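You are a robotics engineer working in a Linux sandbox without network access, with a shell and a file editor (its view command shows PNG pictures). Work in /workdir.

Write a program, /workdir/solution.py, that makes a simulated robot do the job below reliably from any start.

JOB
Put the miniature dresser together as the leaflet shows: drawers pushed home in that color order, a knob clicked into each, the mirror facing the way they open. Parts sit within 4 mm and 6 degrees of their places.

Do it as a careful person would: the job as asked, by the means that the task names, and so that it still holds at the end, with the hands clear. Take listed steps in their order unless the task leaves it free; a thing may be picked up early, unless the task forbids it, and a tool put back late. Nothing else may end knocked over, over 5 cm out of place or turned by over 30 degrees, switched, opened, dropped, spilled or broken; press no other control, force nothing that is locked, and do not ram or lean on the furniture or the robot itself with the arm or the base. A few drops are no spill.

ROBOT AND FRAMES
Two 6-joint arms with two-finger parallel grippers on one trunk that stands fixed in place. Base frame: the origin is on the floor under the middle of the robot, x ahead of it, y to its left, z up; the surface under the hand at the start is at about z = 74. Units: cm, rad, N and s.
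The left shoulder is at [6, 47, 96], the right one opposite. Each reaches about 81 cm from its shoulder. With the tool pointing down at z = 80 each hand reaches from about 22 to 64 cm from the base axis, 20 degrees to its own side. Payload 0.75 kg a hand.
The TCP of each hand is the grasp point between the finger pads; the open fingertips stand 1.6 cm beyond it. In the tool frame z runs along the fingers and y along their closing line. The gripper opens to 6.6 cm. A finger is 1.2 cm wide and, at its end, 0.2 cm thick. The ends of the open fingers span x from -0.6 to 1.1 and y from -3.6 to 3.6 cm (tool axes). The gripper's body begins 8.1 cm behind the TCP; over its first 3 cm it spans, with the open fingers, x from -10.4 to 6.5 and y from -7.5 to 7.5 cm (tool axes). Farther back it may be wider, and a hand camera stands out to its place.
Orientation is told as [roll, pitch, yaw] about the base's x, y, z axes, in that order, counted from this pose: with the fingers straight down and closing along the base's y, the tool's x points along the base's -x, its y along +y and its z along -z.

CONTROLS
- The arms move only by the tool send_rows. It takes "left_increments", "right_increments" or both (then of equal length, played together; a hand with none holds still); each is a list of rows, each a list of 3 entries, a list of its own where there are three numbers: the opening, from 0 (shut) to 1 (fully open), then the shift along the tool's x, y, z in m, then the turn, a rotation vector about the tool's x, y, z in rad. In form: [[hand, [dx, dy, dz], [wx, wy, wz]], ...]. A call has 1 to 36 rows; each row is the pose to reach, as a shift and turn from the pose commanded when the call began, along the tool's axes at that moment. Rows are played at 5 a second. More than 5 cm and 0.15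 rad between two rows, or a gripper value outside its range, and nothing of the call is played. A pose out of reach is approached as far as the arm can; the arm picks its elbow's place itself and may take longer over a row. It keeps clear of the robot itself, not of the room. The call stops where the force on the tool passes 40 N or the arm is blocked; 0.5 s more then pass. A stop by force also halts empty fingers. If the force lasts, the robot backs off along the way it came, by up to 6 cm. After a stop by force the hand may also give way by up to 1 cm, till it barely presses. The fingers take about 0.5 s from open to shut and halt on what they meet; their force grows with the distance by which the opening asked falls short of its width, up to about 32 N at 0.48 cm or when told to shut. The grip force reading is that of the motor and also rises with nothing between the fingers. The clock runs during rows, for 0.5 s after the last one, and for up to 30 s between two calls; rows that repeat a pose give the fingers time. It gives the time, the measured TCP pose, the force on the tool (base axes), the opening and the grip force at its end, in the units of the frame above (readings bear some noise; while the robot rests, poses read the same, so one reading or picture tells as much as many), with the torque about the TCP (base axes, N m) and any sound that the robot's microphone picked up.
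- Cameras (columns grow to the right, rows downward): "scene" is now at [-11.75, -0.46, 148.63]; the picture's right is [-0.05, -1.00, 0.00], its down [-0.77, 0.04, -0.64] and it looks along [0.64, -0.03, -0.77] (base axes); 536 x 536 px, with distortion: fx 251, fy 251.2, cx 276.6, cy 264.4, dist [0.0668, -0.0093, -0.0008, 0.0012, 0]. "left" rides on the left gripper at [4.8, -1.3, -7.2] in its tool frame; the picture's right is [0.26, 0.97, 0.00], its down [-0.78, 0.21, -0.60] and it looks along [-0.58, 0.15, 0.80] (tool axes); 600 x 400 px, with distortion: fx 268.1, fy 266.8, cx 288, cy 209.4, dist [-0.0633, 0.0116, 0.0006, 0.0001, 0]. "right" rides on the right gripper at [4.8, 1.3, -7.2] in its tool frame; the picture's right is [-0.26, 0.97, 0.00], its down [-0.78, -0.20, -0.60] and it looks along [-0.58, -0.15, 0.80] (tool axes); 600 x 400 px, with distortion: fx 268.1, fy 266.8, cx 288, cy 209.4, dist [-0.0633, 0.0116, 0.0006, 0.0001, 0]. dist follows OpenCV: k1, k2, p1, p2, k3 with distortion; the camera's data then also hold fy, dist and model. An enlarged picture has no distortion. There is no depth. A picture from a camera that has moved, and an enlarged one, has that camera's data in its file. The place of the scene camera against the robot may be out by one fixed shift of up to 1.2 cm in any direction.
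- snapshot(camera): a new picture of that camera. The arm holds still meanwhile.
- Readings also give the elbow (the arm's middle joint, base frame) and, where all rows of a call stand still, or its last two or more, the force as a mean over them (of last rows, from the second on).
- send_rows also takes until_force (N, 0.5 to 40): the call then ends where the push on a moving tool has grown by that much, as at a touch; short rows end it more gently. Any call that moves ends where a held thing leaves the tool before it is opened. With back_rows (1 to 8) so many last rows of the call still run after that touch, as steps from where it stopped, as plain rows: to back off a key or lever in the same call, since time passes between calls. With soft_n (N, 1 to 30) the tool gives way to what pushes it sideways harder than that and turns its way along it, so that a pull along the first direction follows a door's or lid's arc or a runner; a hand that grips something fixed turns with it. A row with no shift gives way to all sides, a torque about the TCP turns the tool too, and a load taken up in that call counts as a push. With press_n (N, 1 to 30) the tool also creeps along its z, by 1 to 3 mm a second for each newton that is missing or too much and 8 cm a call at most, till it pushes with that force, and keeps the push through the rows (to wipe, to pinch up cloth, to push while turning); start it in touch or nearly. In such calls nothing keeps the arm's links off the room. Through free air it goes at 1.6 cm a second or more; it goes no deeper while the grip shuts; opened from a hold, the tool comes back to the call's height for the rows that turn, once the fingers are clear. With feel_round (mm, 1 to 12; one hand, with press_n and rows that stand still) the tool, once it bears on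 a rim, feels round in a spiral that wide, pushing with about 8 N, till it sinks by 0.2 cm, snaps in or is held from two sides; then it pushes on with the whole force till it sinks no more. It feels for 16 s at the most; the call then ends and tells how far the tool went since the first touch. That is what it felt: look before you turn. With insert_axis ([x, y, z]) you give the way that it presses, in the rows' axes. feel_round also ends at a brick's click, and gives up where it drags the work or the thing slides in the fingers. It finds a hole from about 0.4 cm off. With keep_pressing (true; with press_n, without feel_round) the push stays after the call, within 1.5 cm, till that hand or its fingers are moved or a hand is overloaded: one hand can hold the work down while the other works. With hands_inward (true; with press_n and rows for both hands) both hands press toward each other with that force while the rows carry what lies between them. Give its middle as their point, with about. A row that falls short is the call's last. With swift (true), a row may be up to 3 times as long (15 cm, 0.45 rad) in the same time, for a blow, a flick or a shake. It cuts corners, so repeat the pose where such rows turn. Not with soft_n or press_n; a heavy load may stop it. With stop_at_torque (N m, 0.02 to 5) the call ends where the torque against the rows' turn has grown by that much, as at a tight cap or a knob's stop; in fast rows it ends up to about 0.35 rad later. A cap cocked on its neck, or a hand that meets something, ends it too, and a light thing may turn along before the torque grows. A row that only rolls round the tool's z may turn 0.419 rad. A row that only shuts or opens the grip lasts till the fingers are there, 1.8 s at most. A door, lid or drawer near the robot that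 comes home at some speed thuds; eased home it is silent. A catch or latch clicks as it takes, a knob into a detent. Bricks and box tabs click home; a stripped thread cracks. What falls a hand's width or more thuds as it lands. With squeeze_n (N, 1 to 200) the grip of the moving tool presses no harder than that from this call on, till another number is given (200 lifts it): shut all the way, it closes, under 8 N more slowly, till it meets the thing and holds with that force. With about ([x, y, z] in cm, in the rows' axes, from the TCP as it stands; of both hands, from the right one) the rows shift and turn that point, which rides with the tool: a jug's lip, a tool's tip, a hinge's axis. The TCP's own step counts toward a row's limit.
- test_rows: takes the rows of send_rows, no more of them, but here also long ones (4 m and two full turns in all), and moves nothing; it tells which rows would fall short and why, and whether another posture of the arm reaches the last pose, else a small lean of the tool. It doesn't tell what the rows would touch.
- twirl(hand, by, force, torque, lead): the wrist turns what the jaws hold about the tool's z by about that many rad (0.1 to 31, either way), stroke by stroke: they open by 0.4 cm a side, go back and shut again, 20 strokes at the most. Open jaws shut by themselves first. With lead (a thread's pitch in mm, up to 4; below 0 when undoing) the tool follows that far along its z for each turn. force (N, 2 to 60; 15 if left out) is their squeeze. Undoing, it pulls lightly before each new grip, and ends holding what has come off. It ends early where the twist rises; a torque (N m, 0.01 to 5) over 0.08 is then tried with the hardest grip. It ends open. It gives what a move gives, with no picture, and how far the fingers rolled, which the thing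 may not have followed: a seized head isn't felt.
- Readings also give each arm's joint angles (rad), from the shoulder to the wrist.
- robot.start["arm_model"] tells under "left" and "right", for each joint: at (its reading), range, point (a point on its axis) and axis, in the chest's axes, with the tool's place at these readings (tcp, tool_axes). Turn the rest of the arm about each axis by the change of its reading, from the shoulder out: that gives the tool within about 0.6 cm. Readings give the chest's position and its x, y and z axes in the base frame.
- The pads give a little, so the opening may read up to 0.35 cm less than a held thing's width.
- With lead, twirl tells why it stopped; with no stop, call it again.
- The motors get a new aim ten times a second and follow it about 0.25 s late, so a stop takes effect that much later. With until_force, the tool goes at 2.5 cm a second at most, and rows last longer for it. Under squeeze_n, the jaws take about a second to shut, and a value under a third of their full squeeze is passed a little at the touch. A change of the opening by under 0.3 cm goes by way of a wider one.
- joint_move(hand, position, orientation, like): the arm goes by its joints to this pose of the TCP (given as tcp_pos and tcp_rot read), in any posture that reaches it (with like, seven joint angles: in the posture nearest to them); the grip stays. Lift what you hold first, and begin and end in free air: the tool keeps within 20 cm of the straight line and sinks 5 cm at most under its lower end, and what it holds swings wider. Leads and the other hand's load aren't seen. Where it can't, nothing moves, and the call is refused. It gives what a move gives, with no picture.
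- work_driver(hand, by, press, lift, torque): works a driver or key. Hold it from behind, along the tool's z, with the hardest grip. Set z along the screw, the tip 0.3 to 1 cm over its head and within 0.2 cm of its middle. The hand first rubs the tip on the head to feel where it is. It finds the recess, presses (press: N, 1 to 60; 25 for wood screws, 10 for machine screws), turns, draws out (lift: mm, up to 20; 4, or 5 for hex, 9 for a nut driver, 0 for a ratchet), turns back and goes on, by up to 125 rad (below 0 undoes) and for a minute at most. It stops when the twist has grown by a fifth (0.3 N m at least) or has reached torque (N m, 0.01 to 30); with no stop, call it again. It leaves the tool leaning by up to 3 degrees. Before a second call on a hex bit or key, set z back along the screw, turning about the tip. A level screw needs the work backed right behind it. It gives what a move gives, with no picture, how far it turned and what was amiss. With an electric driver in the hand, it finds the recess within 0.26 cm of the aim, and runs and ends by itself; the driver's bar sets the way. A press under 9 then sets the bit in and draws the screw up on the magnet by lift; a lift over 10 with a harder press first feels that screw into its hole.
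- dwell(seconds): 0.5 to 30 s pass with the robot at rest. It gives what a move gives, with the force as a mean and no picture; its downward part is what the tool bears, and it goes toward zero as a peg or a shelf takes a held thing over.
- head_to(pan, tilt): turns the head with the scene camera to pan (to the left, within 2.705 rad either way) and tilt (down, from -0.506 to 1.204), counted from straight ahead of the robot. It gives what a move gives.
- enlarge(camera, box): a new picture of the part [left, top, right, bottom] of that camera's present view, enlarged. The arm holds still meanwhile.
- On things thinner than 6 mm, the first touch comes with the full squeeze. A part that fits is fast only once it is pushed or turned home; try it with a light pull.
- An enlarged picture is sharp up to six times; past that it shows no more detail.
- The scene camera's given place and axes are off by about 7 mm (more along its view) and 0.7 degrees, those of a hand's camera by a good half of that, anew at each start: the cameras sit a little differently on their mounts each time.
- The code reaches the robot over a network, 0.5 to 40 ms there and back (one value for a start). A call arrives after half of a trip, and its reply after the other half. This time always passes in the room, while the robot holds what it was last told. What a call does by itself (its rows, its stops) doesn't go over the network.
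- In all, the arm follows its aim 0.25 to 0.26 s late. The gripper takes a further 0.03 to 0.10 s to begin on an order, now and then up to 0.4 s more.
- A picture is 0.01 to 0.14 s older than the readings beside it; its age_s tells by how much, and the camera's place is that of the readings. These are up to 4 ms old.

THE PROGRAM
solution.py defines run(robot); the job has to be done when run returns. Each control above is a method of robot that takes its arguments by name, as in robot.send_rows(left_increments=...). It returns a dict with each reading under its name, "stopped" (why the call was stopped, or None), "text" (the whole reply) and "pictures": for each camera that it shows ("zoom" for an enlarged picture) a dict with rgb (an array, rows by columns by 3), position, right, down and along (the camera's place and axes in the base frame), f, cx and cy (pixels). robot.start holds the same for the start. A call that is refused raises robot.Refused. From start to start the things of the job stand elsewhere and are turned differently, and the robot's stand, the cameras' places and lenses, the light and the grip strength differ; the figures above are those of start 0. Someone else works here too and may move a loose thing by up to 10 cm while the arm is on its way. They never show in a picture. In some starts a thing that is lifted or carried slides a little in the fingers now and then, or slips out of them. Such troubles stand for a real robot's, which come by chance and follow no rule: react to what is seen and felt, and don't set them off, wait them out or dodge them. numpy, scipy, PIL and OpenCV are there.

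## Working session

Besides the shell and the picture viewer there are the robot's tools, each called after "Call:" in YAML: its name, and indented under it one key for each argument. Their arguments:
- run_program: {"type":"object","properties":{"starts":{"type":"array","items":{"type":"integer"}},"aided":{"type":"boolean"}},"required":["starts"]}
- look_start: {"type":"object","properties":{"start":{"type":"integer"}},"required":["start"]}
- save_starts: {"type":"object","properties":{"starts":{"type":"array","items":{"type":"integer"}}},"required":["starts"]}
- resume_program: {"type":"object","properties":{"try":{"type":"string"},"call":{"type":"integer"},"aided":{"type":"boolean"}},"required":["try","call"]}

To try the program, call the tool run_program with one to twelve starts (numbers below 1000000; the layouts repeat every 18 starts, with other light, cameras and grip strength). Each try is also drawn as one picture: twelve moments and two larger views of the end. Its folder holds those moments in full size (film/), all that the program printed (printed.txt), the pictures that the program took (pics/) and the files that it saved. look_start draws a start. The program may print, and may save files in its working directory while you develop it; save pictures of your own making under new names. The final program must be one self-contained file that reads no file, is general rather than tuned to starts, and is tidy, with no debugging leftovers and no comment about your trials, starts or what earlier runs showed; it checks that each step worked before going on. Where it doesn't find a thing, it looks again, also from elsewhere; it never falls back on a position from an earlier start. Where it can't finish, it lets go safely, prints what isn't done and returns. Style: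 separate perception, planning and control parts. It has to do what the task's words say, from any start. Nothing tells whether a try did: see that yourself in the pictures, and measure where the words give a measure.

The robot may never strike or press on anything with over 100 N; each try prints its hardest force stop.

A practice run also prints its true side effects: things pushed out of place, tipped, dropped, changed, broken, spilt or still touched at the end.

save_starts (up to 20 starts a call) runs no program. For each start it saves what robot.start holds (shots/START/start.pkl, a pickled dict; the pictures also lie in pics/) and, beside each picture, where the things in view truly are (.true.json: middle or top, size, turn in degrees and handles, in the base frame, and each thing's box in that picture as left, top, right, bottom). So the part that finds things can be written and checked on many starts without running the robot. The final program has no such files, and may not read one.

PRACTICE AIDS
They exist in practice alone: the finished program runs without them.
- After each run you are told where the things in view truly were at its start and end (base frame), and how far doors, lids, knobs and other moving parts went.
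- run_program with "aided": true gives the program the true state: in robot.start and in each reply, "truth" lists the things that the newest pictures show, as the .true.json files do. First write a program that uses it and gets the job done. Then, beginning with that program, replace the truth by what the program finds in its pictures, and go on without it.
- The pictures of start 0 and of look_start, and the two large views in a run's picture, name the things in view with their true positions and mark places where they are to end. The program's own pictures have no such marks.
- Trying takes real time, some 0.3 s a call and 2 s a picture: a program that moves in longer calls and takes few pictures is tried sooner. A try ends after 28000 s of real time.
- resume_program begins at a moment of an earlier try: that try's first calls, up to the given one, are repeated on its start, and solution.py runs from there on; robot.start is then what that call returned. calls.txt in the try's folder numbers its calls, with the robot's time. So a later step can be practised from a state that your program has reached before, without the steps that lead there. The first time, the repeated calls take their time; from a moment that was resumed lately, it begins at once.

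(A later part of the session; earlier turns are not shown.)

```bash
cd /workdir; cat src/f_control.py
```

```text
# ======================================================================================
# Control: the arms and the cameras
# ======================================================================================

class Setback(Exception):
    """A step did not go as planned; the scene has to be looked at anew."""


class Calibration(Kinematics):
    """Where the hand truly is for given joint readings, learnt from its camera by a Kalman filter.

    The state holds the joints' offsets, a shift of the shoulder, an offset at the fingertips and a
    local error, which fades as the arm moves on.
    """

    JOINTS, BASE, TIP, LOCAL = slice(0, 6), slice(6, 9), slice(9, 15), slice(15, 21)
    SPREAD = np.r_[0.02, 0.02, 0.02, 0.045, 0.045, 0.045, 1.0, 1.0, 0.4, [0.12] * 3, [0.008] * 3, [0.14] * 3, [0.006] * 3]

    def __init__(self, side, chest):
        super().__init__(side, chest)
        self.state, self.doubt = np.zeros(21), np.diag(self.SPREAD ** 2)

    def corrections(self):
        tip, local = self.state[self.TIP], self.state[self.LOCAL]
        return pose(turn(tip[3:]), tip[:3]), turn(local[3:]), local[:3] + self.state[self.BASE]

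    def links(self, q):
        elbow, wrist, tool, axes = super().links(q + self.state[self.JOINTS])
        tip, rotation, step = self.corrections()
        tool = tool @ tip
        tool[..., :3, :3], tool[..., :3, 3] = rotation @ tool[..., :3, :3], tool[..., :3, 3] + step
        return elbow + step, wrist + step, tool, axes

    def solve(self, tool):
        tip, rotation, step = self.corrections()
        tool = np.array(tool, float)
        tool[..., :3, :3], tool[..., :3, 3] = rotation.T @ tool[..., :3, :3], tool[..., :3, 3] - step
        q = super().solve(tool @ inverse(tip))[0] - self.state[self.JOINTS]
        return q, ((q > JOINT_LOW) & (q < JOINT_HIGH)).all(-1)

    def slopes(self, q):
        return np.hstack([self.jacobian(q), np.eye(6, 3), np.kron(np.eye(2), self.tool(q)[:3, :3]), np.eye(6)])

    def covariance(self, q):
        slopes = self.slopes(q)
        return slopes @ self.doubt @ slopes.T

    def drift(self, travel):
        """The joints have moved by so much (rad)."""
        kept = np.ones(21)
        kept[self.LOCAL] = math.exp(-travel / 0.8)
        self.state, self.doubt = self.state * kept, self.doubt * np.outer(kept, kept) + np.diag(self.SPREAD ** 2 * (1 - kept ** 2))

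    def loosen(self, factor):
        """Something, such as a load, may have bent the arm by this many times the local error."""
        self.doubt[self.LOCAL, self.LOCAL] += np.diag((factor * self.SPREAD[self.LOCAL]) ** 2)

    def observe(self, q, tool, covariance):
        """Take over a fit that began from this filter's own pose and covariance."""
        expected = self.covariance(q)
        gain = self.doubt @ self.slopes(q).T @ np.linalg.inv(expected)
        self.state = self.state + gain @ difference(tool, self.tool(q))
        self.state[self.LOCAL] += difference(tool, self.tool(q))
        self.doubt = self.doubt - gain @ (expected - covariance) @ gain.T


class Servos:
    """How far each joint stays behind its aim, from weight and friction; refined after every free move."""

    # Per joint (mrad): friction, friction per N m, sag per N m, offset.
    PRIOR = np.array([(4.5, 0, 0, 0), (6, 1.5, -2.7, 0), (5, 1.0, -2.7, 0), (5, 0, -9, 0), (3.5, 0, -6, 0), (6, 0, 0, 0)], float)
    SPREAD = np.array([(1.5, 0, 0, 1), (2, 0.6, 0.6, 2), (2, 0.6, 0.6, 2), (2, 2, 3, 1), (1.5, 1, 2, 1), (2, 0, 0, 1)], float)

    def __init__(self, motors):
        self.motors, self.load = motors, 0.0
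        self.values, self.doubts = self.PRIOR.copy(), np.array([np.diag(spread ** 2) for spread in self.SPREAD])

    def features(self, q, ways):
        elbow, wrist, tool, axes = self.motors.links(q)
        shoulder = self.motors.shoulder
        pivots, torques = np.array([shoulder, shoulder, elbow, wrist, wrist, wrist]), np.zeros(6)
        for mass, centre, joints in ((0.8, 0.2 * shoulder + 0.8 * elbow, 2), (0.7, (elbow + wrist) / 2, 3),
                                     (0.9, wrist + 9 * tool[:3, 2], 5), (self.load, tool[:3, 3], 5)):
            torques[:joints] += (axes * np.cross(centre - pivots, -0.098 * mass * Z)).sum(1)[:joints]
        return np.c_[ways, ways * np.abs(torques), torques, np.ones(6)]

    def lag(self, q, ways):
        return (self.features(q, ways) * self.values).sum(1) / 1000

    def learn(self, q, ways, lags, joints):
        features = self.features(q, ways)
        for j in np.flatnonzero(joints):
            miss, pull = 1000 * lags[j] - features[j] @ self.values[j], self.doubts[j] @ features[j]
            if abs(miss) < 12:
                gain = pull / (features[j] @ pull + 1.5 ** 2)
                self.values[j] += gain * miss
                self.doubts[j] += np.diag(self.SPREAD[j] ** 2) * 0.003 - np.outer(gain, pull)


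class Arm:
    """One arm. It is told true tool poses or joint postures, and keeps frames of its parts up to date."""

    OPEN = 6.6

    def __init__(self, robot, side):
        self.robot, self.side = robot, side
        chest = robot.start["chest position"]
        self.motors, self.model = Kinematics(side, chest), Calibration(side, chest)
        self.servos = Servos(self.motors)
        self.hand = Frame(np.eye(4), None, PALM)
        self.fingers = {way: Frame(np.eye(4), self.hand, shape) for way, shape in FINGERS.items()}
        self.limbs = [Frame(np.eye(4), None, LIMB) for _ in range(2)]
        self.q = self.motors.from_reading(robot.start[side + "_joint angles"])
        self.read(robot.start)
        self.mount = inverse(self.motors.tool(self.q)) @ camera_pose(robot.start["pictures"][side])
        self.camera = Frame(self.mount, self.hand, LENS)
        self.bodies = [self.hand, self.camera, *self.fingers.values(), *self.limbs]
        self.aim, self.ways, self.opening = self.q.copy(), np.zeros(6), self.OPEN
        self.palette = self.held = None

    @property
    def tool(self):
        return self.hand.world

    def read(self, reply):
        """Take the posture from the tool pose as read, which is finer than the joint angles as read."""
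        self.reply, self.width = reply, reply[self.side + "_gripper_width"]
        rotation = Rotation.from_euler("xyz", reply[self.side + "_tcp_rot"]).as_matrix() @ TOOL_DOWN
        q, coarse = self.motors.solve(pose(rotation, reply[self.side + "_tcp_pos"]))[0], self.motors.from_reading(reply[self.side + "_joint angles"])
        q = q if np.abs(q - coarse).max() < 0.02 else coarse
        self.model.drift(norm((q - self.q) * (1, 1, 1, 0.6, 0.6, 0.6)))
        self.q = q
        self.place_frames()

    def place_frames(self):
        elbow, wrist, self.hand.local, _ = self.model.links(self.q)
        for way, finger in self.fingers.items():
            finger.local = shift(y=way * self.width / 2)
        for limb, start, end in zip(self.limbs, (self.model.shoulder, elbow), (elbow, wrist)):
            limb.local = frame(end - start, (0.01, 0.02, 1), start)

    def balls(self):
        centres, radii = arm_balls(self.model, self.q, hand_balls(self.width))
        chosen = (radii > 0) | (np.arange(len(radii)) % 10 == 4) | (np.arange(len(radii)) % 10 == 9)
        return centres[chosen], np.maximum(radii[chosen], 1.2)

    def synchronise(self):
        """Make the pose that rows count from a known one."""
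        tool = self.motors.tool(self.aim)
        orientation = Rotation.from_matrix(tool[:3, :3] @ TOOL_DOWN).as_euler("xyz")
        self.read(self.robot.joint_move(hand=self.side, position=tool[:3, 3].tolist(), orientation=orientation.tolist(),
                                        like=self.motors.to_reading(self.aim).tolist()))

    def rows(self, aims):
        """Rows through these aims, with more put in where two lie too far apart; and the aims of all rows."""
        back, rows, reached = inverse(self.motors.tool(self.aim)), [], [self.aim]
        for aim in aims:
            distance, angle = gap(self.motors.tool(aim), self.motors.tool(reached[-1]))
            reached += list(np.linspace(reached[-1], aim, int(max(distance / 4.6, angle / 0.14)) + 2)[1:])
        for tool in back @ self.motors.tool(np.array(reached[1:])):
            rows.append([min(1.0, self.opening / self.OPEN), (tool[:3, 3] / 100).tolist(), turn_vector(tool).tolist()])
        return rows, reached[1:]

    def play(self, aims, **options):
        """Send the motors through these aims. Gives the reason if the robot stopped on the way."""
        while len(aims):
            rows, aims = self.rows(aims)
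            reply = self.robot.send_rows(**{self.side + "_increments": rows[:36]}, **options)
            self.aim, aims = aims[:36][-1], aims[36:]
            self.read(reply)
            if reply["stopped"]:
                self.aim, self.ways = self.q.copy(), np.zeros(6)
                return reply["stopped"]
        return None

    def aims_for(self, postures):
        """Aims that lead the joints through these postures in spite of their lag."""
        aims, last = [], self.q.copy()
        for q in postures:
            moving = np.abs(q - last) > 6e-4
            self.ways, last = np.where(moving, np.sign(q - last), self.ways), np.where(moving, q, last)
            aims.append(q + self.servos.lag(q, self.ways))
        return aims

    def follow(self, postures, free=True, **options):
        """Move through the postures. In free air a stop is a setback, and the servos' lag is learnt."""
        postures = np.vstack([self.q, postures])
        aims = self.aims_for(postures[1:])
        stopped = self.play(aims + aims[-1:], **options)
        if stopped and free:
            raise Setback(f"the {self.side} arm stopped: {stopped}")
        if free:
            lately = postures[-1] - postures[max(0, len(postures) - 4)]
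            self.servos.learn(self.q, self.ways, self.aim - self.q, lately * self.ways > 0.008)
        return stopped

    def through(self, tools, **options):
        postures, reached = self.model.solve(np.array(tools))
        if not reached.all() or np.abs(np.diff(np.vstack([self.q, postures]), axis=0)).max() > 0.8:
            raise Setback(f"the {self.side} arm cannot reach a pose")
        return self.follow(postures, **options)

    def straight(self, tool, step=2.0, **options):
        return self.through(line(self.tool, tool, step, 0.05 * step), **options)

    def nudge(self, tool, point, weights):
        """A small move toward a tool pose, by those joints that can be trusted most to make it.

        The weights (6 x 6) tell how much an error of the given point, and of the angles, matters.
        """
        lever = np.eye(6)
        lever[:3, 3:] = -skew(point - self.tool[:3, 3])
        slopes, error = weights @ lever @ self.model.jacobian(self.q), weights @ lever @ difference(tool, self.tool)
        best = (norm(error) ** 2, np.zeros(6))
        for joints in itertools.product((False, True), repeat=6):
            columns = slopes * joints
            step = np.linalg.solve(columns.T @ columns + np.eye(6) * 0.3, columns.T @ error)
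            slop = np.where(step * self.ways > 0, 0.0008, 0.0025) * np.linalg.norm(columns, axis=0)
            best = min(best, (norm(slopes @ step - error) ** 2 + norm(slop) ** 2, step), key=lambda entry: entry[0])
        step = best[1]
        if step.any():
            ways = np.where(step != 0, np.sign(step), self.ways)
            onward = self.aim + step + self.servos.lag(self.q + step, ways) - self.servos.lag(self.q, ways)
            aim = np.where(ways == self.ways, onward, self.q + step + self.servos.lag(self.q + step, ways))
            self.ways = ways
            self.play([aim, aim])
        return bool(step.any())

    def home_in(self, tool, point=None, weights=None, tolerance=0.06, tries=4):
        """Nudge till the readings show the tool at this pose."""
        weights = np.diag([1, 1, 1, 4, 4, 4.0]) if weights is None else weights
        riding = np.zeros(3) if point is None else apply(inverse(self.tool), point)
        for _ in range(tries):
            error = np.r_[apply(tool, riding) - apply(self.tool, riding), difference(tool, self.tool)[3:]]
            if norm(weights @ error) < tolerance or not self.nudge(tool, apply(self.tool, riding), weights):
                break

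    def set_fingers(self, opening, squeeze=200):
        """Open or shut the fingers and wait till they rest."""
        self.opening = opening
        for _ in range(3):
            before = self.width
            self.play([self.aim], squeeze_n=squeeze)
            if abs(self.width - before) < 0.1 or abs(self.width - opening) < 0.15:
                break


def camera_pose(picture):
    return pose(Rotation.from_matrix(np.c_[picture["right"], picture["down"], picture["along"]]).as_matrix(), picture["position"])


class Eyes:
    """Takes pictures, and brings the scene and the arms' calibration into line with them."""

    HEAD = (0.0, 0.9)
    FIELD = np.array([(x, y, TABLE) for x in (20, 62) for y in (-46, 46)] + [(56, 0, TABLE + 24), (15, 0, TABLE)], float)

    def __init__(self, robot, scene, arms):
        self.robot, self.scene, self.arms = robot, scene, arms
        self.robot_bodies = [body for arm in arms for body in arm.bodies]
        self.lenses = dict(robot.start["pictures"])
        self.camera = self.palette = None

    def scenery(self):
        return self.scene.known + self.robot_bodies

    def box(self, name, camera, points, margin):
        """The corners of these points' patch in a camera's plain picture."""
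        lens, local = self.lenses[name], apply(inverse(camera.world), points)
        plane = local[:, :2] / np.maximum(local[:, 2:], 1)
        radial = np.minimum((plane ** 2).sum(1, keepdims=True), 1.5)
        pixels = plane * (1 + lens["dist"][0] * radial + lens["dist"][1] * radial ** 2) * lens["f"] + (lens["cx"], lens["cy"])
        return pixels.min(0) - margin, pixels.max(0) + margin

    def enlarged(self, name, low, high, most=6.0):
        size = np.array(self.lenses[name]["rgb"].shape[1::-1])
        half = size / 2 * np.clip(((high - low) / size).max(), 1 / most, 1)
        middle = np.clip((low + high) / 2, half, size - half)
        return self.robot.enlarge(camera=name, box=[int(v) for v in np.rint(np.r_[middle - half, middle + half])])["pictures"]["zoom"]

    def face_bench(self):
        self.robot.head_to(pan=self.HEAD[0], tilt=self.HEAD[1])
        self.robot.dwell(seconds=0.6)
        self.camera = Frame(camera_pose(self.robot.snapshot(camera="scene")["pictures"]["scene"]))

    def panorama(self):
        low, high = self.box("scene", self.camera, self.FIELD, 4)
        side = high[1] - low[1]
        lefts = np.linspace(low[0], high[0] - side, math.ceil((high[0] - low[0]) / (0.96 * side)))
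        view = View(stitch([self.enlarged("scene", np.array([left, low[1]]), np.array([left + side, high[1]])) for left in lefts]), self.camera)
        if self.palette is None:
            spots = np.stack(np.meshgrid(np.arange(25, 50), np.arange(-35, 36), [TABLE]), -1).reshape(-1, 1, 3)
            self.palette = Palette.of_bench(view.sample(view.project(spots)[0])[:, 0])
        view.palette = self.palette
        return view

    def close_up(self, points):
        return View(self.enlarged("scene", *self.box("scene", self.camera, points, 5)), self.camera, self.palette)

    def hand_view(self, arm, points=None):
        if points is None:
            picture = self.robot.snapshot(camera=arm.side)["pictures"][arm.side]
        else:
            picture = self.enlarged(arm.side, *self.box(arm.side, arm.camera, points, 25), most=2.5)
        view = View(picture, arm.camera)
        grid = pixel_grid((8, 8), view.size - 8, 16).reshape(-1, 2)
        bench = (cast(arm.camera.world[:3, 3], view.rays(grid), self.scenery())[2] == BENCH) & (self.scene.room_at(view.on_level(grid, TABLE)) > 1.5)
        palette = Palette.of_bench(view.sample(grid[bench, None])[:, 0]) if bench.sum() > 60 else None
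        arm.palette = view.palette = palette or arm.palette
        return view

    def survey(self):
        """Look over the whole bench with the scene camera."""
        scene, view = self.scene, self.panorama()
        if scene.rack in scene.known:
            scene.check(view, self.robot_bodies)
            scene.search(view, self.robot_bodies, unusual=True)
        elif scene.find_rack(view, self.robot_bodies):
            scene.search(view, self.robot_bodies)
            scene.adjust(view, self.robot_bodies)
            for rider in (scene.mirror, *scene.shelves):
                rider.attach(None)
        scene.map_bench(view, self.robot_bodies)

    def find_fingers(self, arm):
        """Measure where the hand's camera sits from how it sees the fingers."""
        view = self.hand_view(arm)
        fingers = list(arm.fingers.values())
        freedom = Freedom(arm.camera, (0.2, 0.2, 0.35), 0.35, arm.camera.world, arm.camera.world[:3, 3])
        fit = Fit([view], fingers, [freedom], fingers).restart(8, (20, 10, 6))
        if fit.match()[0] < 0.5:
            fit.set(0 * fit.values)

    def look(self, arm, freedoms=(), close=None, detail=None):
        """Fit the hand, and other free frames, to the hand's camera and perhaps to the scene camera's close-up.

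        `close` and `detail` are the points that the scene camera and the hand's camera are to enlarge.
        """
        views = [self.hand_view(arm, detail)] + ([self.close_up(close)] if close is not None else [])
        for slack in (0.25, 4.0):
            arm.model.loosen(slack)
            hand = Freedom(arm.hand, covariance=arm.model.covariance(arm.q), pivot=arm.tool[:3, 3])
            fit = Fit(views, self.scene.anchors(), [hand, *freedoms], self.scenery()).solve()
            if fit.match(view=views[0])[0] > 0.55:
                arm.model.observe(arm.q, arm.tool, hand.root @ fit.covariance[:6, :6] @ hand.root.T)
                arm.place_frames()
                return fit
            fit.set(0 * fit.values)
        return None
```

```bash
cd /workdir; cat src/g_skills.py src/h_job.py
```

```text
# ======================================================================================
# Control: taking, carrying and fitting parts
# ======================================================================================

class Worker:
    """The skills that the job is made of. Each one checks its result and raises a Setback if that is wrong."""

    PARK = (26.0, 41.0, 110.0)

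    def __init__(self, robot):
        self.scene = Scene()
        self.arms = [Arm(robot, side) for side in ("left", "right")]
        self.eyes = Eyes(robot, self.scene, self.arms)

    def other(self, arm):
        return self.arms[arm is self.arms[0]]

    def space(self, arm, width=None, part=None, tool=None, ignore=()):
        """The room for an arm that holds what it holds now, or else this part with the tool at this pose."""
        part = part or arm.held
        carried = self.scene.family(part) if part else []
        load = apply(inverse(arm.tool if tool is None else tool), skin(carried)) if carried else None
        bodies = [body for body in self.scene.known if body not in carried and body not in ignore]
        return Space(arm.model, bodies, max(arm.width, arm.opening) if width is None else width, self.other(arm).balls(), load)

    def travel(self, arm, posture):
        path = self.space(arm).route(arm.q, posture)
        if path is None:
            raise Setback(f"no free way for the {arm.side} arm")
        arm.follow(path[1:])

    def go(self, arm, tool):
        posture, reached = arm.model.solve(tool)
        if not reached:
            raise Setback(f"a pose is out of the {arm.side} arm's reach")
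        self.travel(arm, posture)

    def park(self, arm):
        posture = arm.motors.solve(pose(TOOL_DOWN, np.multiply(self.PARK, (1, -arm.motors.sign, 1))))[0]
        if np.abs(posture - arm.q).max() > 0.08:
            self.travel(arm, posture)

    def survey(self):
        for arm in self.arms:
            self.park(arm)
        self.eyes.survey()

    def get_ready(self):
        self.eyes.face_bench()
        for arm in self.arms:
            arm.synchronise()
        self.survey()

    def calibrate(self, arm):
        """Look at the things on this arm's side from some postures, each time the least certain one."""
        self.eyes.find_fingers(arm)
        middles = np.array([body.middle for body in self.scene.anchors() if body.shape.radius > 3])
        target = middles[np.argsort(middles[:, 1] * arm.model.sign)[:5]].mean(0)
        seen, tried = self.eyes.look(arm) is not None, [arm.q]
        for _ in range(7):
            postures = viewpoints(self.space(arm), arm.mount, target, (24, 30))[:120]
            worth = [math.sqrt(np.trace(arm.model.covariance(q)[3:, 3:])) * min(1, np.abs(q - tried).max(1).min())
                     / (4 + norm(q - arm.q)) for q in postures]
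            self.travel(arm, postures[np.argmax(worth)])
            tried.append(arm.q)
            seen += self.eyes.look(arm) is not None
            if seen >= 4:
                return self.park(arm)
        raise Setback(f"the {arm.side} hand's camera does not make out the parts")

    # ---- taking and setting down

    def plan(self, part, goals, stops=(), lift=3.0, grips=None):
        """The best move that the arm has room for, and its way."""
        for move in itertools.islice(MovePlanner(self.scene, self.arms, part, grips).moves(goals, stops, lift), 40):
            arm, tool = move.arm, move.start @ move.grip.tool
            space = self.space(arm, move.grip.width, part, tool, [self.scene.bench] * (part is self.scene.carcass))
            if part is self.scene.carcass:
                way = (tip_up if grips else swing)(space, part.shape.hull, move.grip, move.start, move.end)
            else:
                ends = arm.model.solve(np.array([shift(z=lift) @ tool, shift(z=move.place.stroke) @ move.end @ move.grip.tool]))[0]
                way = space.route(*ends)
            if way is not None:
                return move
        raise Setback(f"no way to move the {part.name}")

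    def confirm(self, fit, part):
        if fit is None or (quality(fit, part) or 1) < 0.42:
            raise Setback(f"the {part.name} is not where it was thought to be")

    def sight(self, arm, part, shifts=0.5, yaw=4):
        """Measure a resting part's place with the hand's camera."""
        fit = self.eyes.look(arm, [sliding(part, shifts, yaw)])
        self.confirm(fit, part)

    def in_hand(self, arm, scale=1.0):
        """The freedom of a part between the pads."""
        return Freedom(arm.held, np.array([0.25, 0.05, 0.25]) * scale, np.array([1.5, 4, 1.5]) * scale, arm.tool, apply(arm.tool, PINCH))

    def take(self, part, move):
        arm, grip = move.arm, move.grip
        part.put(move.start)
        self.park(self.other(arm))
        arm.opening = grip.opening
        self.go(arm, part.world @ grip.tool @ shift(z=-BACK_OFF))
        self.sight(arm, part)
        if gap(arm.tool, part.world @ grip.tool @ shift(z=-BACK_OFF))[0] > 0.4:
            arm.straight(part.world @ grip.tool @ shift(z=0.7 - BACK_OFF))
            self.sight(arm, part, 0.2, 2)
        arm.straight(part.world @ grip.tool, 1.2)
        arm.home_in(part.world @ grip.tool, tolerance=0.15, tries=2)
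        arm.set_fingers(0)
        if not -0.4 < arm.width - grip.width < 0.35:
            raise Setback(f"the fingers missed the {part.name}")
        error = difference(inverse(arm.tool) @ part.world @ grip.tool, np.eye(4)) * (1, 0, 1, 0, 1, 0)
        part.parent, part.local, arm.held = arm.hand, moved(np.eye(4), error) @ inverse(grip.tool), part

    def check_hold(self, arm, grip):
        if arm.width < grip.width - 0.42:
            part, arm.held = arm.held, None
            self.scene.forget(part)
            raise Setback(f"the {part.name} slipped out of the fingers")

    def carry(self, arm, move, lift=3.0):
        """Lift the held part and bring it over its place."""
        arm.straight(shift(z=lift) @ arm.tool, 1.2)
        self.check_hold(arm, move.grip)
        self.go(arm, shift(z=move.place.stroke) @ move.end @ inverse(arm.held.local))
        self.check_hold(arm, move.grip)

    def let_go(self, arm, opening, parent=None):
        part, arm.held = arm.held, None
        part.attach(parent)
        arm.servos.load = 0.0
        arm.set_fingers(opening)
        arm.straight(arm.tool @ shift(z=-BACK_OFF), 1.5)
        return part

    def lower(self, arm, world, press=0.15):
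        """Bring the held part straight to a pose, and the aim a little farther down."""
        arm.straight(shift(z=-press) @ world @ inverse(arm.held.local), 0.8, free=False)

    def set_down(self, arm, move):
        self.eyes.look(arm, [self.in_hand(arm)])
        self.lower(arm, move.end)
        part = self.let_go(arm, move.grip.opening)
        part.put(move.end)
        self.sight(arm, part)

    def swing_carcass(self, arm, move):
        carcass = arm.held
        arm.servos.load = 0.35 + 0.04 * (len(self.scene.family(carcass)) - 1)
        arm.model.loosen(2)
        space = self.space(arm, ignore=[self.scene.bench])
        poses = swing(space, carcass.shape.hull, move.grip, carcass.world, move.end)
        if poses is None:
            raise Setback("no room to turn the carcass")
        arm.through(poses @ inverse(carcass.local))
        self.check_hold(arm, move.grip)
        for scale in (1.5, 0.4):
            self.eyes.look(arm, [self.in_hand(arm, scale)], close=apply(carcass.world, carcass.shape.hull))
            arm.straight(shift(z=1.0) @ move.end @ inverse(carcass.local), 0.8, free=False)
        self.lower(arm, move.end, 0.3)
        self.release_carcass(arm, move)

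    def release_carcass(self, arm, move):
        carcass = self.let_go(arm, move.grip.opening)
        carcass.put(move.end)
        fit = self.eyes.look(arm, [sliding(carcass, 0.7, 4)], close=apply(carcass.world, carcass.shape.hull))
        self.confirm(fit, carcass)

    def raise_dresser(self, goals):
        """Stand the full dresser up. It is too heavy to be lifted, so the bench keeps bearing its feet."""
        carcass = self.scene.carcass
        move = self.plan(carcass, goals, (), 0.0, rim_grips())
        self.take(carcass, move)
        arm = move.arm
        poses = tip_up(self.space(arm, ignore=[self.scene.bench]), carcass.shape.hull, move.grip, carcass.world, move.end)
        if poses is None:
            raise Setback("no room to raise the dresser")
        arm.servos.load = 0.4
        arm.through(poses @ inverse(carcass.local), free=False)
        self.check_hold(arm, move.grip)
        self.release_carcass(arm, move)

    def fetch(self, part, goals, stops=(), lift=3.0):
        """Take the part in a grip that suits one of the goals, after changes of grip at the stops if need be."""
        for _ in range(4):
            move = self.plan(part, goals, stops, lift)
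            self.take(part, move)
            if move.last:
                return move
            self.put(move)
            self.survey()
        raise Setback(f"too many changes of grip on the {part.name}")

    def put(self, move):
        if move.arm.held is self.scene.carcass:
            self.swing_carcass(move.arm, move)
        else:
            self.carry(move.arm, move)
            self.set_down(move.arm, move)

    # ---- fitting parts together

    def sight_seat(self, arm, seat, scale=1.0):
        """Measure the held part against its seat."""
        part = arm.held
        around = np.vstack([apply(world, part.shape.hull) for world in (part.world, seat.pose(0))])
        wide = np.vstack([around, apply(seat.base.world, seat.base.shape.hull)]) if part.shape.radius < 6 else around
        fit = self.eyes.look(arm, [self.in_hand(arm, scale), sliding(seat.base, 0.3 * scale, 2 * scale)], wide, around if part.shape is KNOB else None)
        self.confirm(fit, seat.base)
        return seat.offset(part)

    def steer(self, arm, seat, offsets, tolerance=0.08, tries=4):
        """Nudge the held part to a pose over its seat, by the arm's readings."""
        part, weights = arm.held, np.diag([1, 1, 0.5, 2, 2, seat.lever + 0.3])
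        arm.home_in(seat.pose(*offsets) @ inverse(part.local), (part.world @ seat.tip)[:3, 3], weights, tolerance, tries)

    def align(self, arm, seat, offsets):
        """Bring the held part to a pose just over the mouth of its seat, by sight."""
        part = arm.held
        for k in range(3):
            self.sight_seat(arm, seat, 0.3 if k else 1.0)
            away = gap(seat.pose(*offsets) @ seat.tip, part.world @ seat.tip)[0]
            if away > 0.5:
                self.guide(arm, seat, line(part.world, seat.pose(*offsets), 0.6, 0.03))
            self.steer(arm, seat, offsets)
            if away < 0.8:
                return

    def guide(self, arm, seat, way):
        """Lead the held part through poses, or offsets from its seat, in touch with other things."""
        poses = np.array([seat.pose(*step) if isinstance(step, tuple) else step for step in way])
        return arm.through(poses @ inverse(arm.held.local), free=False)

    def enter(self, arm, seat):
        """Get the held part's tip into the mouth of its seat."""
        part, depth = arm.held, seat.depth
        for x, y in ((0, 0), (0, 0), (0, 0.12), (0, -0.12), (0.12, 0), (-0.12, 0)):
            if part.shape is SHELF:
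                way = seat.corner_first()
                self.align(arm, seat, way[0])
                self.guide(arm, seat, way[1:])
            else:
                self.align(arm, seat, (depth + 0.45, x, y))
                for height in (depth + 0.2, depth - 0.05):
                    self.steer(arm, seat, (height, x, y), 0.05, 2)
                self.guide(arm, seat, [(depth - h, x, y) for h in np.arange(0.3, min(depth, 1.4) + 0.3, 0.25)])
            if self.sight_seat(arm, seat, 0.5)[2] < depth - min(depth / 2, 0.8):
                return
            self.guide(arm, seat, line(part.world, seat.pose(depth + 1.0), 0.5))
        raise Setback(f"the {part.name} does not go in")

    def press_home(self, arm, seat, height=0.0, press=0.5):
        """Slide the held part down to a height over its seat, and put the aim a little lower."""
        now = seat.offset(arm.held)[2]
        self.guide(arm, seat, [(h,) for h in np.r_[np.arange(now - 0.5, height + 0.5, -0.7), np.arange(min(now, height + 0.5), height - press, -0.2), height - press]])
        self.guide(arm, seat, [(height,)])

    def fit(self, part, base, local, stops=(), height=0.0, press=0.5):
        """Take a part, put it into its seat on the base and let go."""
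        move = self.fetch(part, [Place(base.world @ local, Seat.DEPTHS[part.shape] + 2.0)], stops)
        arm, seat = move.arm, Seat(base, move.end, part.shape)
        self.carry(arm, move)
        self.enter(arm, seat)
        self.press_home(arm, seat, height, press)
        if self.sight_seat(arm, seat, 0.5)[2] > height + 0.25:
            raise Setback(f"the {part.name} does not go home")
        self.let_go(arm, move.grip.opening, base).local = seat.frame.local
        return arm


# ======================================================================================
# The job
# ======================================================================================

class Job:
    """The steps of the leaflet. Each one starts from what the scene holds, so it can be begun again."""

    def __init__(self, robot):
        self.worker = Worker(robot)
        self.scene, self.site = self.worker.scene, None

    def steps(self):
        return [("get ready", self.get_ready), ("clear the site", self.clear_site), ("lay the carcass down", self.lay_down),
                *((f"fit shelf {k + 1}", partial(self.fit_shelf, k)) for k in range(3)),
                ("stand the carcass up", self.stand_up), ("fit the top", self.fit_top), ("lay the dresser down", self.lay_down),
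                *((f"fit the {name} drawer", partial(self.fit_drawer, k)) for k, (name, _) in enumerate(COLOUR_ORDER)),
                *((f"fit the {name} drawer's knob", partial(self.fit_knob, k)) for k, (name, _) in enumerate(COLOUR_ORDER)),
                ("stand the dresser up", self.raise_dresser), ("fit the mirror", self.fit_mirror)]

    def get_ready(self):
        worker = self.worker
        worker.get_ready()
        for arm in worker.arms:
            worker.calibrate(arm)
        self.site = Site.choose(self.scene, worker.arms)

    def clear_site(self):
        worker, scene = self.worker, self.scene
        while blockers := self.site.blockers(scene):
            part = max(blockers, key=lambda body: body.shape.radius)
            if part.shape is KNOB:
                goals = [Place(world, 3.0) for world in holder_places(scene.holder)
                         if all(norm(knob.world[:2, 3] - world[:2, 3]) > 2 for knob in scene.knobs if knob in scene.known)]
                move = worker.fetch(part, goals)
                worker.carry(move.arm, move)
                seat = Seat(scene.holder, move.end, KNOB)
                worker.enter(move.arm, seat)
                worker.let_go(move.arm, move.grip.opening)
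            else:
                worker.put(worker.fetch(part, free_places(scene, part, self.site)))
            worker.survey()

    def lay_down(self):
        carcass, site = self.scene.carcass, self.site
        stops = [Place(site.standing(along, yaw), 2.0) for along in (9, 14, 19) for yaw in np.radians(range(-150, 181, 30))]
        self.worker.put(self.worker.fetch(carcass, [Place(site.lying(carcass.shape), 2.0)], stops, 2.0))
        self.worker.survey()

    def fit_shelf(self, index):
        self.worker.fit(self.scene.shelves[index], self.scene.carcass, SHELF_SEATS[index])
        self.worker.survey()

    def places_for(self, worlds, stroke, part, seat):
        """Places for the carcass, each with what it will cost to fit the next part there."""
        costs = MovePlanner(self.scene, self.worker.arms, part).ease([Place(world @ seat, 3.0) for world in worlds])
        return [Place(world, stroke, cost) for world, cost in zip(worlds, costs)]

    def stand_up(self):
        worker, scene = self.worker, self.scene
        worlds = [self.site.standing(along, yaw) for along in (7, 10, 13, 16, 19) for yaw in np.radians(range(-180, 180, 15))]
        worker.put(worker.fetch(scene.carcass, self.places_for(worlds, 2.0, scene.top, TOP_SEAT), (), 2.0))
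        worker.survey()

    def fit_top(self):
        scene = self.scene
        self.worker.fit(scene.top, scene.carcass, TOP_SEAT, free_places(scene, scene.top))
        scene.carcass.shape = TOPPED
        self.worker.survey()

    def fit_drawer(self, index):
        scene = self.scene
        drawer = scene.drawers[index]
        self.worker.fit(drawer, scene.carcass, DRAWER_SEATS[index], free_places(scene, drawer), (1.4, 0.7, 0.7, 1.0)[index], 0.0)
        self.worker.survey()

    def fit_knob(self, index):
        scene = self.scene
        knob = min((knob for knob in scene.knobs if knob in scene.loose()), key=lambda knob: -knob.world[2, 2] + 0.01 * norm(knob.middle - scene.carcass.middle))
        self.worker.fit(knob, scene.drawers[index], KNOB_SEAT, press=0.9)
        self.worker.survey()

    def raise_dresser(self):
        worker, scene = self.worker, self.scene
        worker.raise_dresser(self.places_for([self.site.standing(along) for along in range(3, 16)], 0.0, scene.mirror, MIRROR_SEAT))
        worker.survey()

    def fit_mirror(self):
        scene = self.scene
        self.worker.fit(scene.mirror, scene.carcass, MIRROR_SEAT)
        self.worker.survey()


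def run(robot):
    job = Job(robot)
    for name, step in job.steps():
        step()
```

```bash
cd /workdir; cat dev/tail.py dev/build.py dev/ed.py dev/ld.py dev/sh.py; ls dev runs
```

```text
# ================= DEV TAIL =================
import pickle, io, time, base64, traceback, zlib
np.set_printoptions(precision=2, suppress=True, linewidth=170)
_G = globals()
_print = print
def print(*a, **k):
    with open('trace.txt', 'a') as f: _print(*a, file=f)
    if not str(a[0]).startswith('  ') and not (str(a[0]).startswith('== ') and DEV.get('quiet') and not str(a[0]).startswith('== end')): _print(*a)
def _ids():
    d = {}
    for k, v in _G.items():
        if isinstance(v, Shape) or (isinstance(v, type) and v.__module__ == Shape.__module__): d[id(v)] = k
    for i, v in enumerate(DRAWERS): d[id(v)] = 'DRAWERS[%d]' % i
    for i, v in FINGERS.items(): d[id(v)] = 'FINGERS[%d]' % i
    return d
def dumps(obj, pictures=False):
    ids = _ids()
    class P(pickle.Pickler):
        def persistent_id(self, o):
            if isinstance(o, Proxy): return '_ROBOT'
            if not pictures and isinstance(o, np.ndarray) and o.ndim == 3 and o.dtype == np.uint8 and o.shape[0] > 100: return 'np.zeros(%s,np.uint8)' % (o.shape,)
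            return ids.get(id(o))
    f = io.BytesIO(); P(f).dump(obj); return zlib.compress(f.getvalue(), 1)
def loads(b):
    class U(pickle.Unpickler):
        def persistent_load(self, k): return eval(k, _G)
    return U(io.BytesIO(zlib.decompress(b))).load()
_ROBOT = None
class Proxy:
    def __init__(s, robot, n=0):
        s.robot, s.n, s.start, s.Refused, s.t, s.truth, s.pics, s.log = robot, n, robot.start, robot.Refused, 0, None, 0, []
    def __getattr__(s, name):
        def call(**k):
            r = getattr(s.robot, name)(**k); s.n += 1; s.t = r.get('t', s.t); s.last = r
            if r.get('truth'): s.truth = r['truth']
            s.log.append((s.n, name, k, {a: b for a, b in r.items() if a not in ('pictures', 'arm_model')}))
            if r.get('stopped'): print('   #%d STOP %s' % (s.n, r['stopped']))
            for l in r.get('text', '').split('\n'):
                if l and name not in ('enlarge', 'snapshot') and not l.startswith(('t:', 'left', 'right', 'chest', 'head', 'stopped', 'truth')): print('   #%d TEXT' % s.n, l[:200])
            return r
        return call
def draw(view, bodies, scenery, sc=1, gain=1.3):
    im = cv2.resize(np.clip(view.image[..., ::-1] * gain, 0, 255).astype(np.uint8), None, fx=sc, fy=sc, interpolation=cv2.INTER_CUBIC)
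    for b in bodies:
        o = Outline(view, b, scenery)
        if not len(o.edge): continue
        o.measure(4); q = (np.minimum(o.strength / .5, 1) * np.exp(-.5 * (o.found / 1.2) ** 2)).max(1)
        for p, n, l, g in zip(o.pixels, o.across, o.length, q):
            t = n[::-1] * (1, -1) * l * .3; f = lambda v: tuple(int(x) for x in ((v + .5) * sc - .5) * 16)
            cv2.line(im, f(p - t), f(p + t), (0, 255, 0) if g > .45 else (255, 0, 255), 1, cv2.LINE_AA, 4)
    return im
def where(b):
    w = b.world
    return '%s %s z%s x%s' % (b.name, b.middle.round(1), w[:3, 2].round(2), w[:3, 0].round(2))
def wrap_method(cls, name, before=None, after=None):
    f = getattr(cls, name)
    def g(self, *a, **k):
        c = before(self, *a, **k) if before else None
        r = f(self, *a, **k)
        if after: after(self, r, c, *a, **k)
        return r
    setattr(cls, name, g)
_RAW = []
def _view_after(self, r, c, picture, *a, **k): _RAW.append(picture)
wrap_method(View, '__init__', None, _view_after)
def _look_before(self, arm, freedoms=(), *a, **k):
    _RAW.clear(); return dumps((_JOB, arm, freedoms, a, k)), arm.tool.copy(), time.time(), [f.node.world for f in freedoms]
def _look_after(self, fit, c, arm, freedoms=(), *a, **k):
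    n = _ROBOT.n; d = difference(arm.tool, c[1])
    s = '   #%d look %s %s hand %.2f %.1f' % (n, arm.side[0], 'FAIL' if fit is None else ' '.join('%.2f/%d' % fit.match(view=v) for v in fit.views), norm(d[:3]), np.degrees(norm(d[3:])))
    for f, w in zip(freedoms, c[3]):
        g = gap(f.node.local, f.prior); s += ' | %s q%.2f %.2f %.1f' % (f.node.name, (quality(fit, f.node) or -1) if fit and f.node.shape else 0, g[0], np.degrees(g[1]))
    print(s, ' %.1fs' % (time.time() - c[2]))
    raw = list(_RAW)
    open('l%04d.pk' % n, 'wb').write(pickle.dumps((c[0], [dict(p, rgb=cv2.imencode('.jpg', np.asarray(p['rgb']), [1, 97])[1]) for p in raw], _ROBOT.truth)))
    views = fit.views if fit else [View(p, cam) for p, cam in zip(raw, (arm.camera, self.camera))]
    ims = [draw(v, self.scene.anchors(), self.scenery()) for v in views]
    cv2.imwrite('l%04d.jpg' % n, np.hstack([cv2.resize(i, (i.shape[1] * 400 // i.shape[0], 400), interpolation=cv2.INTER_AREA) for i in ims]))
wrap_method(Eyes, 'look', _look_before, _look_after)
_PANO = []
wrap_method(Eyes, 'panorama', None, lambda self, r, c: _PANO.append(r))
def _survey_before(self): _RAW.clear(); return dumps(_JOB), {b: b.world for b in self.scene.known}, time.time()
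def _survey_after(self, r, c):
    n, S = _ROBOT.n, self.scene; v = _PANO.pop()
    open('s%04d.pk' % n, 'wb').write(pickle.dumps((c[0], [dict(p, rgb=cv2.imencode('.jpg', np.asarray(p['rgb']), [1, 97])[1]) for p in _RAW], _ROBOT.truth)))
    cv2.imwrite('s%04d.jpg' % n, draw(v, S.anchors(), self.scenery()))
    print('   #%d survey missing %s moved %s %.1fs' % (n, [p.name for p in S.parts if p not in S.known],
          [(p.name, round(norm(p.world[:3, 3] - c[1][p][:3, 3]), 1)) for p in S.loose() if p in c[1] and norm(p.world[:3, 3] - c[1][p][:3, 3]) > .4], time.time() - c[2]))
wrap_method(Eyes, 'survey', _survey_before, _survey_after)
def _plan_after(self, m, c, part, *a, **k):
    t = m.start @ m.grip.tool; e = m.end @ m.grip.tool
    print('   plan %s %s last=%s from %s along %s to %s along %s cam %s %.1fs' % (part.name, m.arm.side, m.last, t[:3, 3].round(0), t[:3, 2], e[:3, 3].round(0), e[:3, 2], e[:3, 0], time.time() - c))
wrap_method(Worker, 'plan', lambda *a, **k: time.time(), _plan_after)
wrap_method(Arm, 'set_fingers', None, lambda self, r, c, *a, **k: print('   #%d fingers %s -> %.2f' % (_ROBOT.n, a, self.width)))
def _off(seat, part): return seat.offset(part) * [1, 1, 1, 57, 57, 57]
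def _true(name): return [(t['centre'], t['yaw'], t['tilt']) for t in _ROBOT.truth or () if name in t['name']]
wrap_method(Worker, 'sight_seat', None, lambda self, r, c, arm, seat, *a, **k: print('        seen', _off(seat, arm.held)))
for _m in ('steer', 'guide'):
    wrap_method(Worker, _m, None, lambda self, r, c, arm, seat, *a, _m=_m, **k: print('   #%d %s' % (_ROBOT.n, _m), _off(seat, arm.held), arm.reply[arm.side + '_ft_force'], 'w%.2f' % arm.width))
_SERVO = []
wrap_method(Arm, 'play', lambda self, aims, **k: (self.q.copy(), self.aim.copy()), lambda self, r, c, aims, **k: _SERVO.append((_ROBOT.n, self.side, c[0], c[1], np.array(aims), self.q.copy(), self.servos.load, r, self.reply[self.side + '_ft_force'])))
def checkpoint(job, index):
    open('c%02d.pk' % index, 'wb').write(pickle.dumps((_ROBOT.n, dumps(job))))
    pickle.dump((_SERVO, _ROBOT.log), open('log.pkl', 'wb'))
def run(robot):
    global _ROBOT, _JOB
    if DEV.get('state'):
        n, blob = pickle.loads(base64.b64decode(DEV['state'])); _ROBOT = Proxy(robot, n); _JOB = loads(blob)
    else:
        _ROBOT = Proxy(robot); _JOB = Job(_ROBOT)
    t0 = time.time()
    try:
        if 'experiment' in _G: return experiment(_JOB)
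        for i, (name, step) in enumerate(_JOB.steps()):
            if DEV.get('first', 0) <= i < DEV.get('stop', 99):
                checkpoint(_JOB, i); print('== %d %s  #%d t=%.0f real=%.0f' % (i, name, _ROBOT.n, _ROBOT.t, time.time() - t0))
                _JOB.attempt(name, step) if hasattr(_JOB, 'attempt') else step()
                checkpoint(_JOB, i + 1)
    except Exception:
        print(traceback.format_exc(limit=-4)[-900:])
    finally:
        checkpoint(_JOB, 99); print('== end #%d t=%.0f real=%.0f' % (_ROBOT.n, _ROBOT.t, time.time() - t0))
# usage: build.py final | build.py [stop=N] [from=RUN:STEP] [exp=file]
import sys,glob,base64,pickle
src=''.join(open(f).read() for f in sorted(glob.glob('/workdir/src/*.py')))
if sys.argv[1:]!=['final']:
    o=dict(a.split('=') for a in sys.argv[1:]); DEV={'quiet':1}
    if 'stop' in o: DEV['stop']=int(o['stop'])
    if 'from' in o:
        r,k=o['from'].split(':'); d=glob.glob('/workdir/runs/'+r+'*')[0]; b=open(f'{d}/c{int(k):02d}.pk','rb').read()
        DEV.update(state=base64.b64encode(b).decode(),first=int(o.get('first',k))); print('resume',d.split('/')[-1],'call',pickle.loads(b)[0])
    src+=open('/workdir/dev/tail.py').read()+'DEV = %r\n'%DEV
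    if 'exp' in o: src+=open(o['exp']).read()
compile(src,'solution.py','exec'); open('/workdir/solution.py','w').write(src)
def sub(f,a,b,c=1):
    f='/workdir/'+(f if '/' in f else {'a':'src/a_geometry.py','b':'src/b_shapes.py','c':'src/c_vision.py','d':'src/d_finding.py','e':'src/e_planning.py','f':'src/f_control.py','g':'src/g_skills.py','h':'src/h_job.py','t':'dev/tail.py'}[f])
    s=open(f).read(); assert s.count(a)>=1,('NOT FOUND',f,a); assert c==0 or s.count(a)==1,('MANY',f,a); open(f,'w').write(s.replace(a,b))
def cut(f,a,b,new):
    "replace from the start of a up to (not including) b"
    f='/workdir/'+(f if '/' in f else {'a':'src/a_geometry.py','b':'src/b_shapes.py','c':'src/c_vision.py','d':'src/d_finding.py','e':'src/e_planning.py','f':'src/f_control.py','g':'src/g_skills.py','h':'src/h_job.py','t':'dev/tail.py'}[f])
    s=open(f).read(); assert s.count(a)==1,('A',s.count(a),a); i=s.index(a); j=s.index(b,i+1) if b else len(s); open(f,'w').write(s[:i]+new+s[j:])
# offline: loads all of src + tail; helpers to load logged looks/surveys/checkpoints
import glob,sys,json,os
for _f in sorted(glob.glob('/workdir/src/*.py'))+['/workdir/dev/tail.py']:
    _s=open(_f).read()
    if _f.endswith('tail.py'): _s=_s[:_s.index('def wrap_method')]
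    exec(compile(_s,_f,'exec'))
print=_print
def rd(r): return sorted(glob.glob('/workdir/runs/'+r+'*'))[0]
def ck(r,k): return loads(pickle.load(open(f'{rd(r)}/c{k:02d}.pk','rb'))[1])
class Replay:
    def __init__(s,pics): s.pics=[dict(p,rgb=cv2.imdecode(p['rgb'],1)) for p in pics]
    def snapshot(s,camera): return {'pictures':{camera:s.pics.pop(0)}}
    def enlarge(s,camera,box): return {'pictures':{'zoom':s.pics.pop(0)}}
def lk(r,n):
    "-> job, arm, freedoms, args, kwargs, truth; job.worker.eyes.look(arm,freedoms,*args,**kwargs) replays it"
    global _ROBOT
    b,pics,truth=pickle.load(open(f'{rd(r)}/l{n:04d}.pk','rb')); _ROBOT=Replay(pics); return (*loads(b),truth)
def sv(r,n):
    "-> job, view, truth"
    b,pics,truth=pickle.load(open(f'{rd(r)}/s{n:04d}.pk','rb')); job=loads(b); E=job.worker.eyes
    return job,View(Replay(pics).pics[0],E.camera,E.palette),truth
def sheet(ims,cols,out='/workdir/v/a.png',sc=1):
    H=max(i.shape[0] for i in ims); W=max(i.shape[1] for i in ims)
    ims=[cv2.copyMakeBorder(i,0,H-i.shape[0],0,W-i.shape[1],0) for i in ims]
    while len(ims)%cols: ims.append(np.zeros((H,W,3),np.uint8))
    im=np.vstack([np.hstack(ims[i:i+cols]) for i in range(0,len(ims),cols)])
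    cv2.imwrite(out,cv2.resize(im,None,fx=sc,fy=sc,interpolation=cv2.INTER_AREA))
# usage: sh.py RUN cols scale n1 n2 ...  -> v/a.png of logged overlays
import sys,glob,cv2,numpy as np
d=sorted(glob.glob('/workdir/runs/'+sys.argv[1]+'*'))[0]; cols=int(sys.argv[2]); sc=float(sys.argv[3]); ims=[]
for n in sys.argv[4:]:
    i=cv2.imread(glob.glob(f'{d}/?{int(n):04d}.jpg')[0]); cv2.putText(i,n,(5,22),0,.8,(0,255,255),2); ims.append(i)
H=max(i.shape[0] for i in ims); W=max(i.shape[1] for i in ims)
ims=[cv2.copyMakeBorder(i,0,H-i.shape[0],0,W-i.shape[1],0) for i in ims]
while len(ims)%cols: ims.append(np.zeros((H,W,3),np.uint8))
cv2.imwrite('/workdir/v/a.png',cv2.resize(np.vstack([np.hstack(ims[i:i+cols]) for i in range(0,len(ims),cols)]),None,fx=sc,fy=sc,interpolation=cv2.INTER_AREA))
dev:
arm1.py
base0.py
build.py
colours.pkl
colours_n.pkl
dims.json
dims.py
e1.py
e2.py
e3.py
e4.py
e5.py
e6.py
ed.py
handerr.pkl
kin0.py
ld.py
maps.py
mont.py
sh.py
shapes_par.py
t1.py
t10.py
t10b.py
t11.py
t12.py
t13.py
t14.py
t15.py
t16.py
t17.py
t18.py
t2.py
t20.py
t21.py
t22.py
t23.py
t24.py
t25.py
t3.py
t4.py
t5.py
t6.py
t7.py
t8.py
t9.py
tail.py
tmp.pkl
vt.py
x1.py
x2.py
x3.py

runs:
002_start1
003_start1
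004_start1
005_start1
006_start0
006_start1
006_start2
006_start3
006_start4
006_start5
006_start6
006_start7
006_start8
007_start1
007_start7
008_start1
009_start1
010_start0
010_start1
010_start4
010_start7
011_start1
011_start7
012_start1
013_start1
014_start1
015_start1
016_start1
017_start1
```

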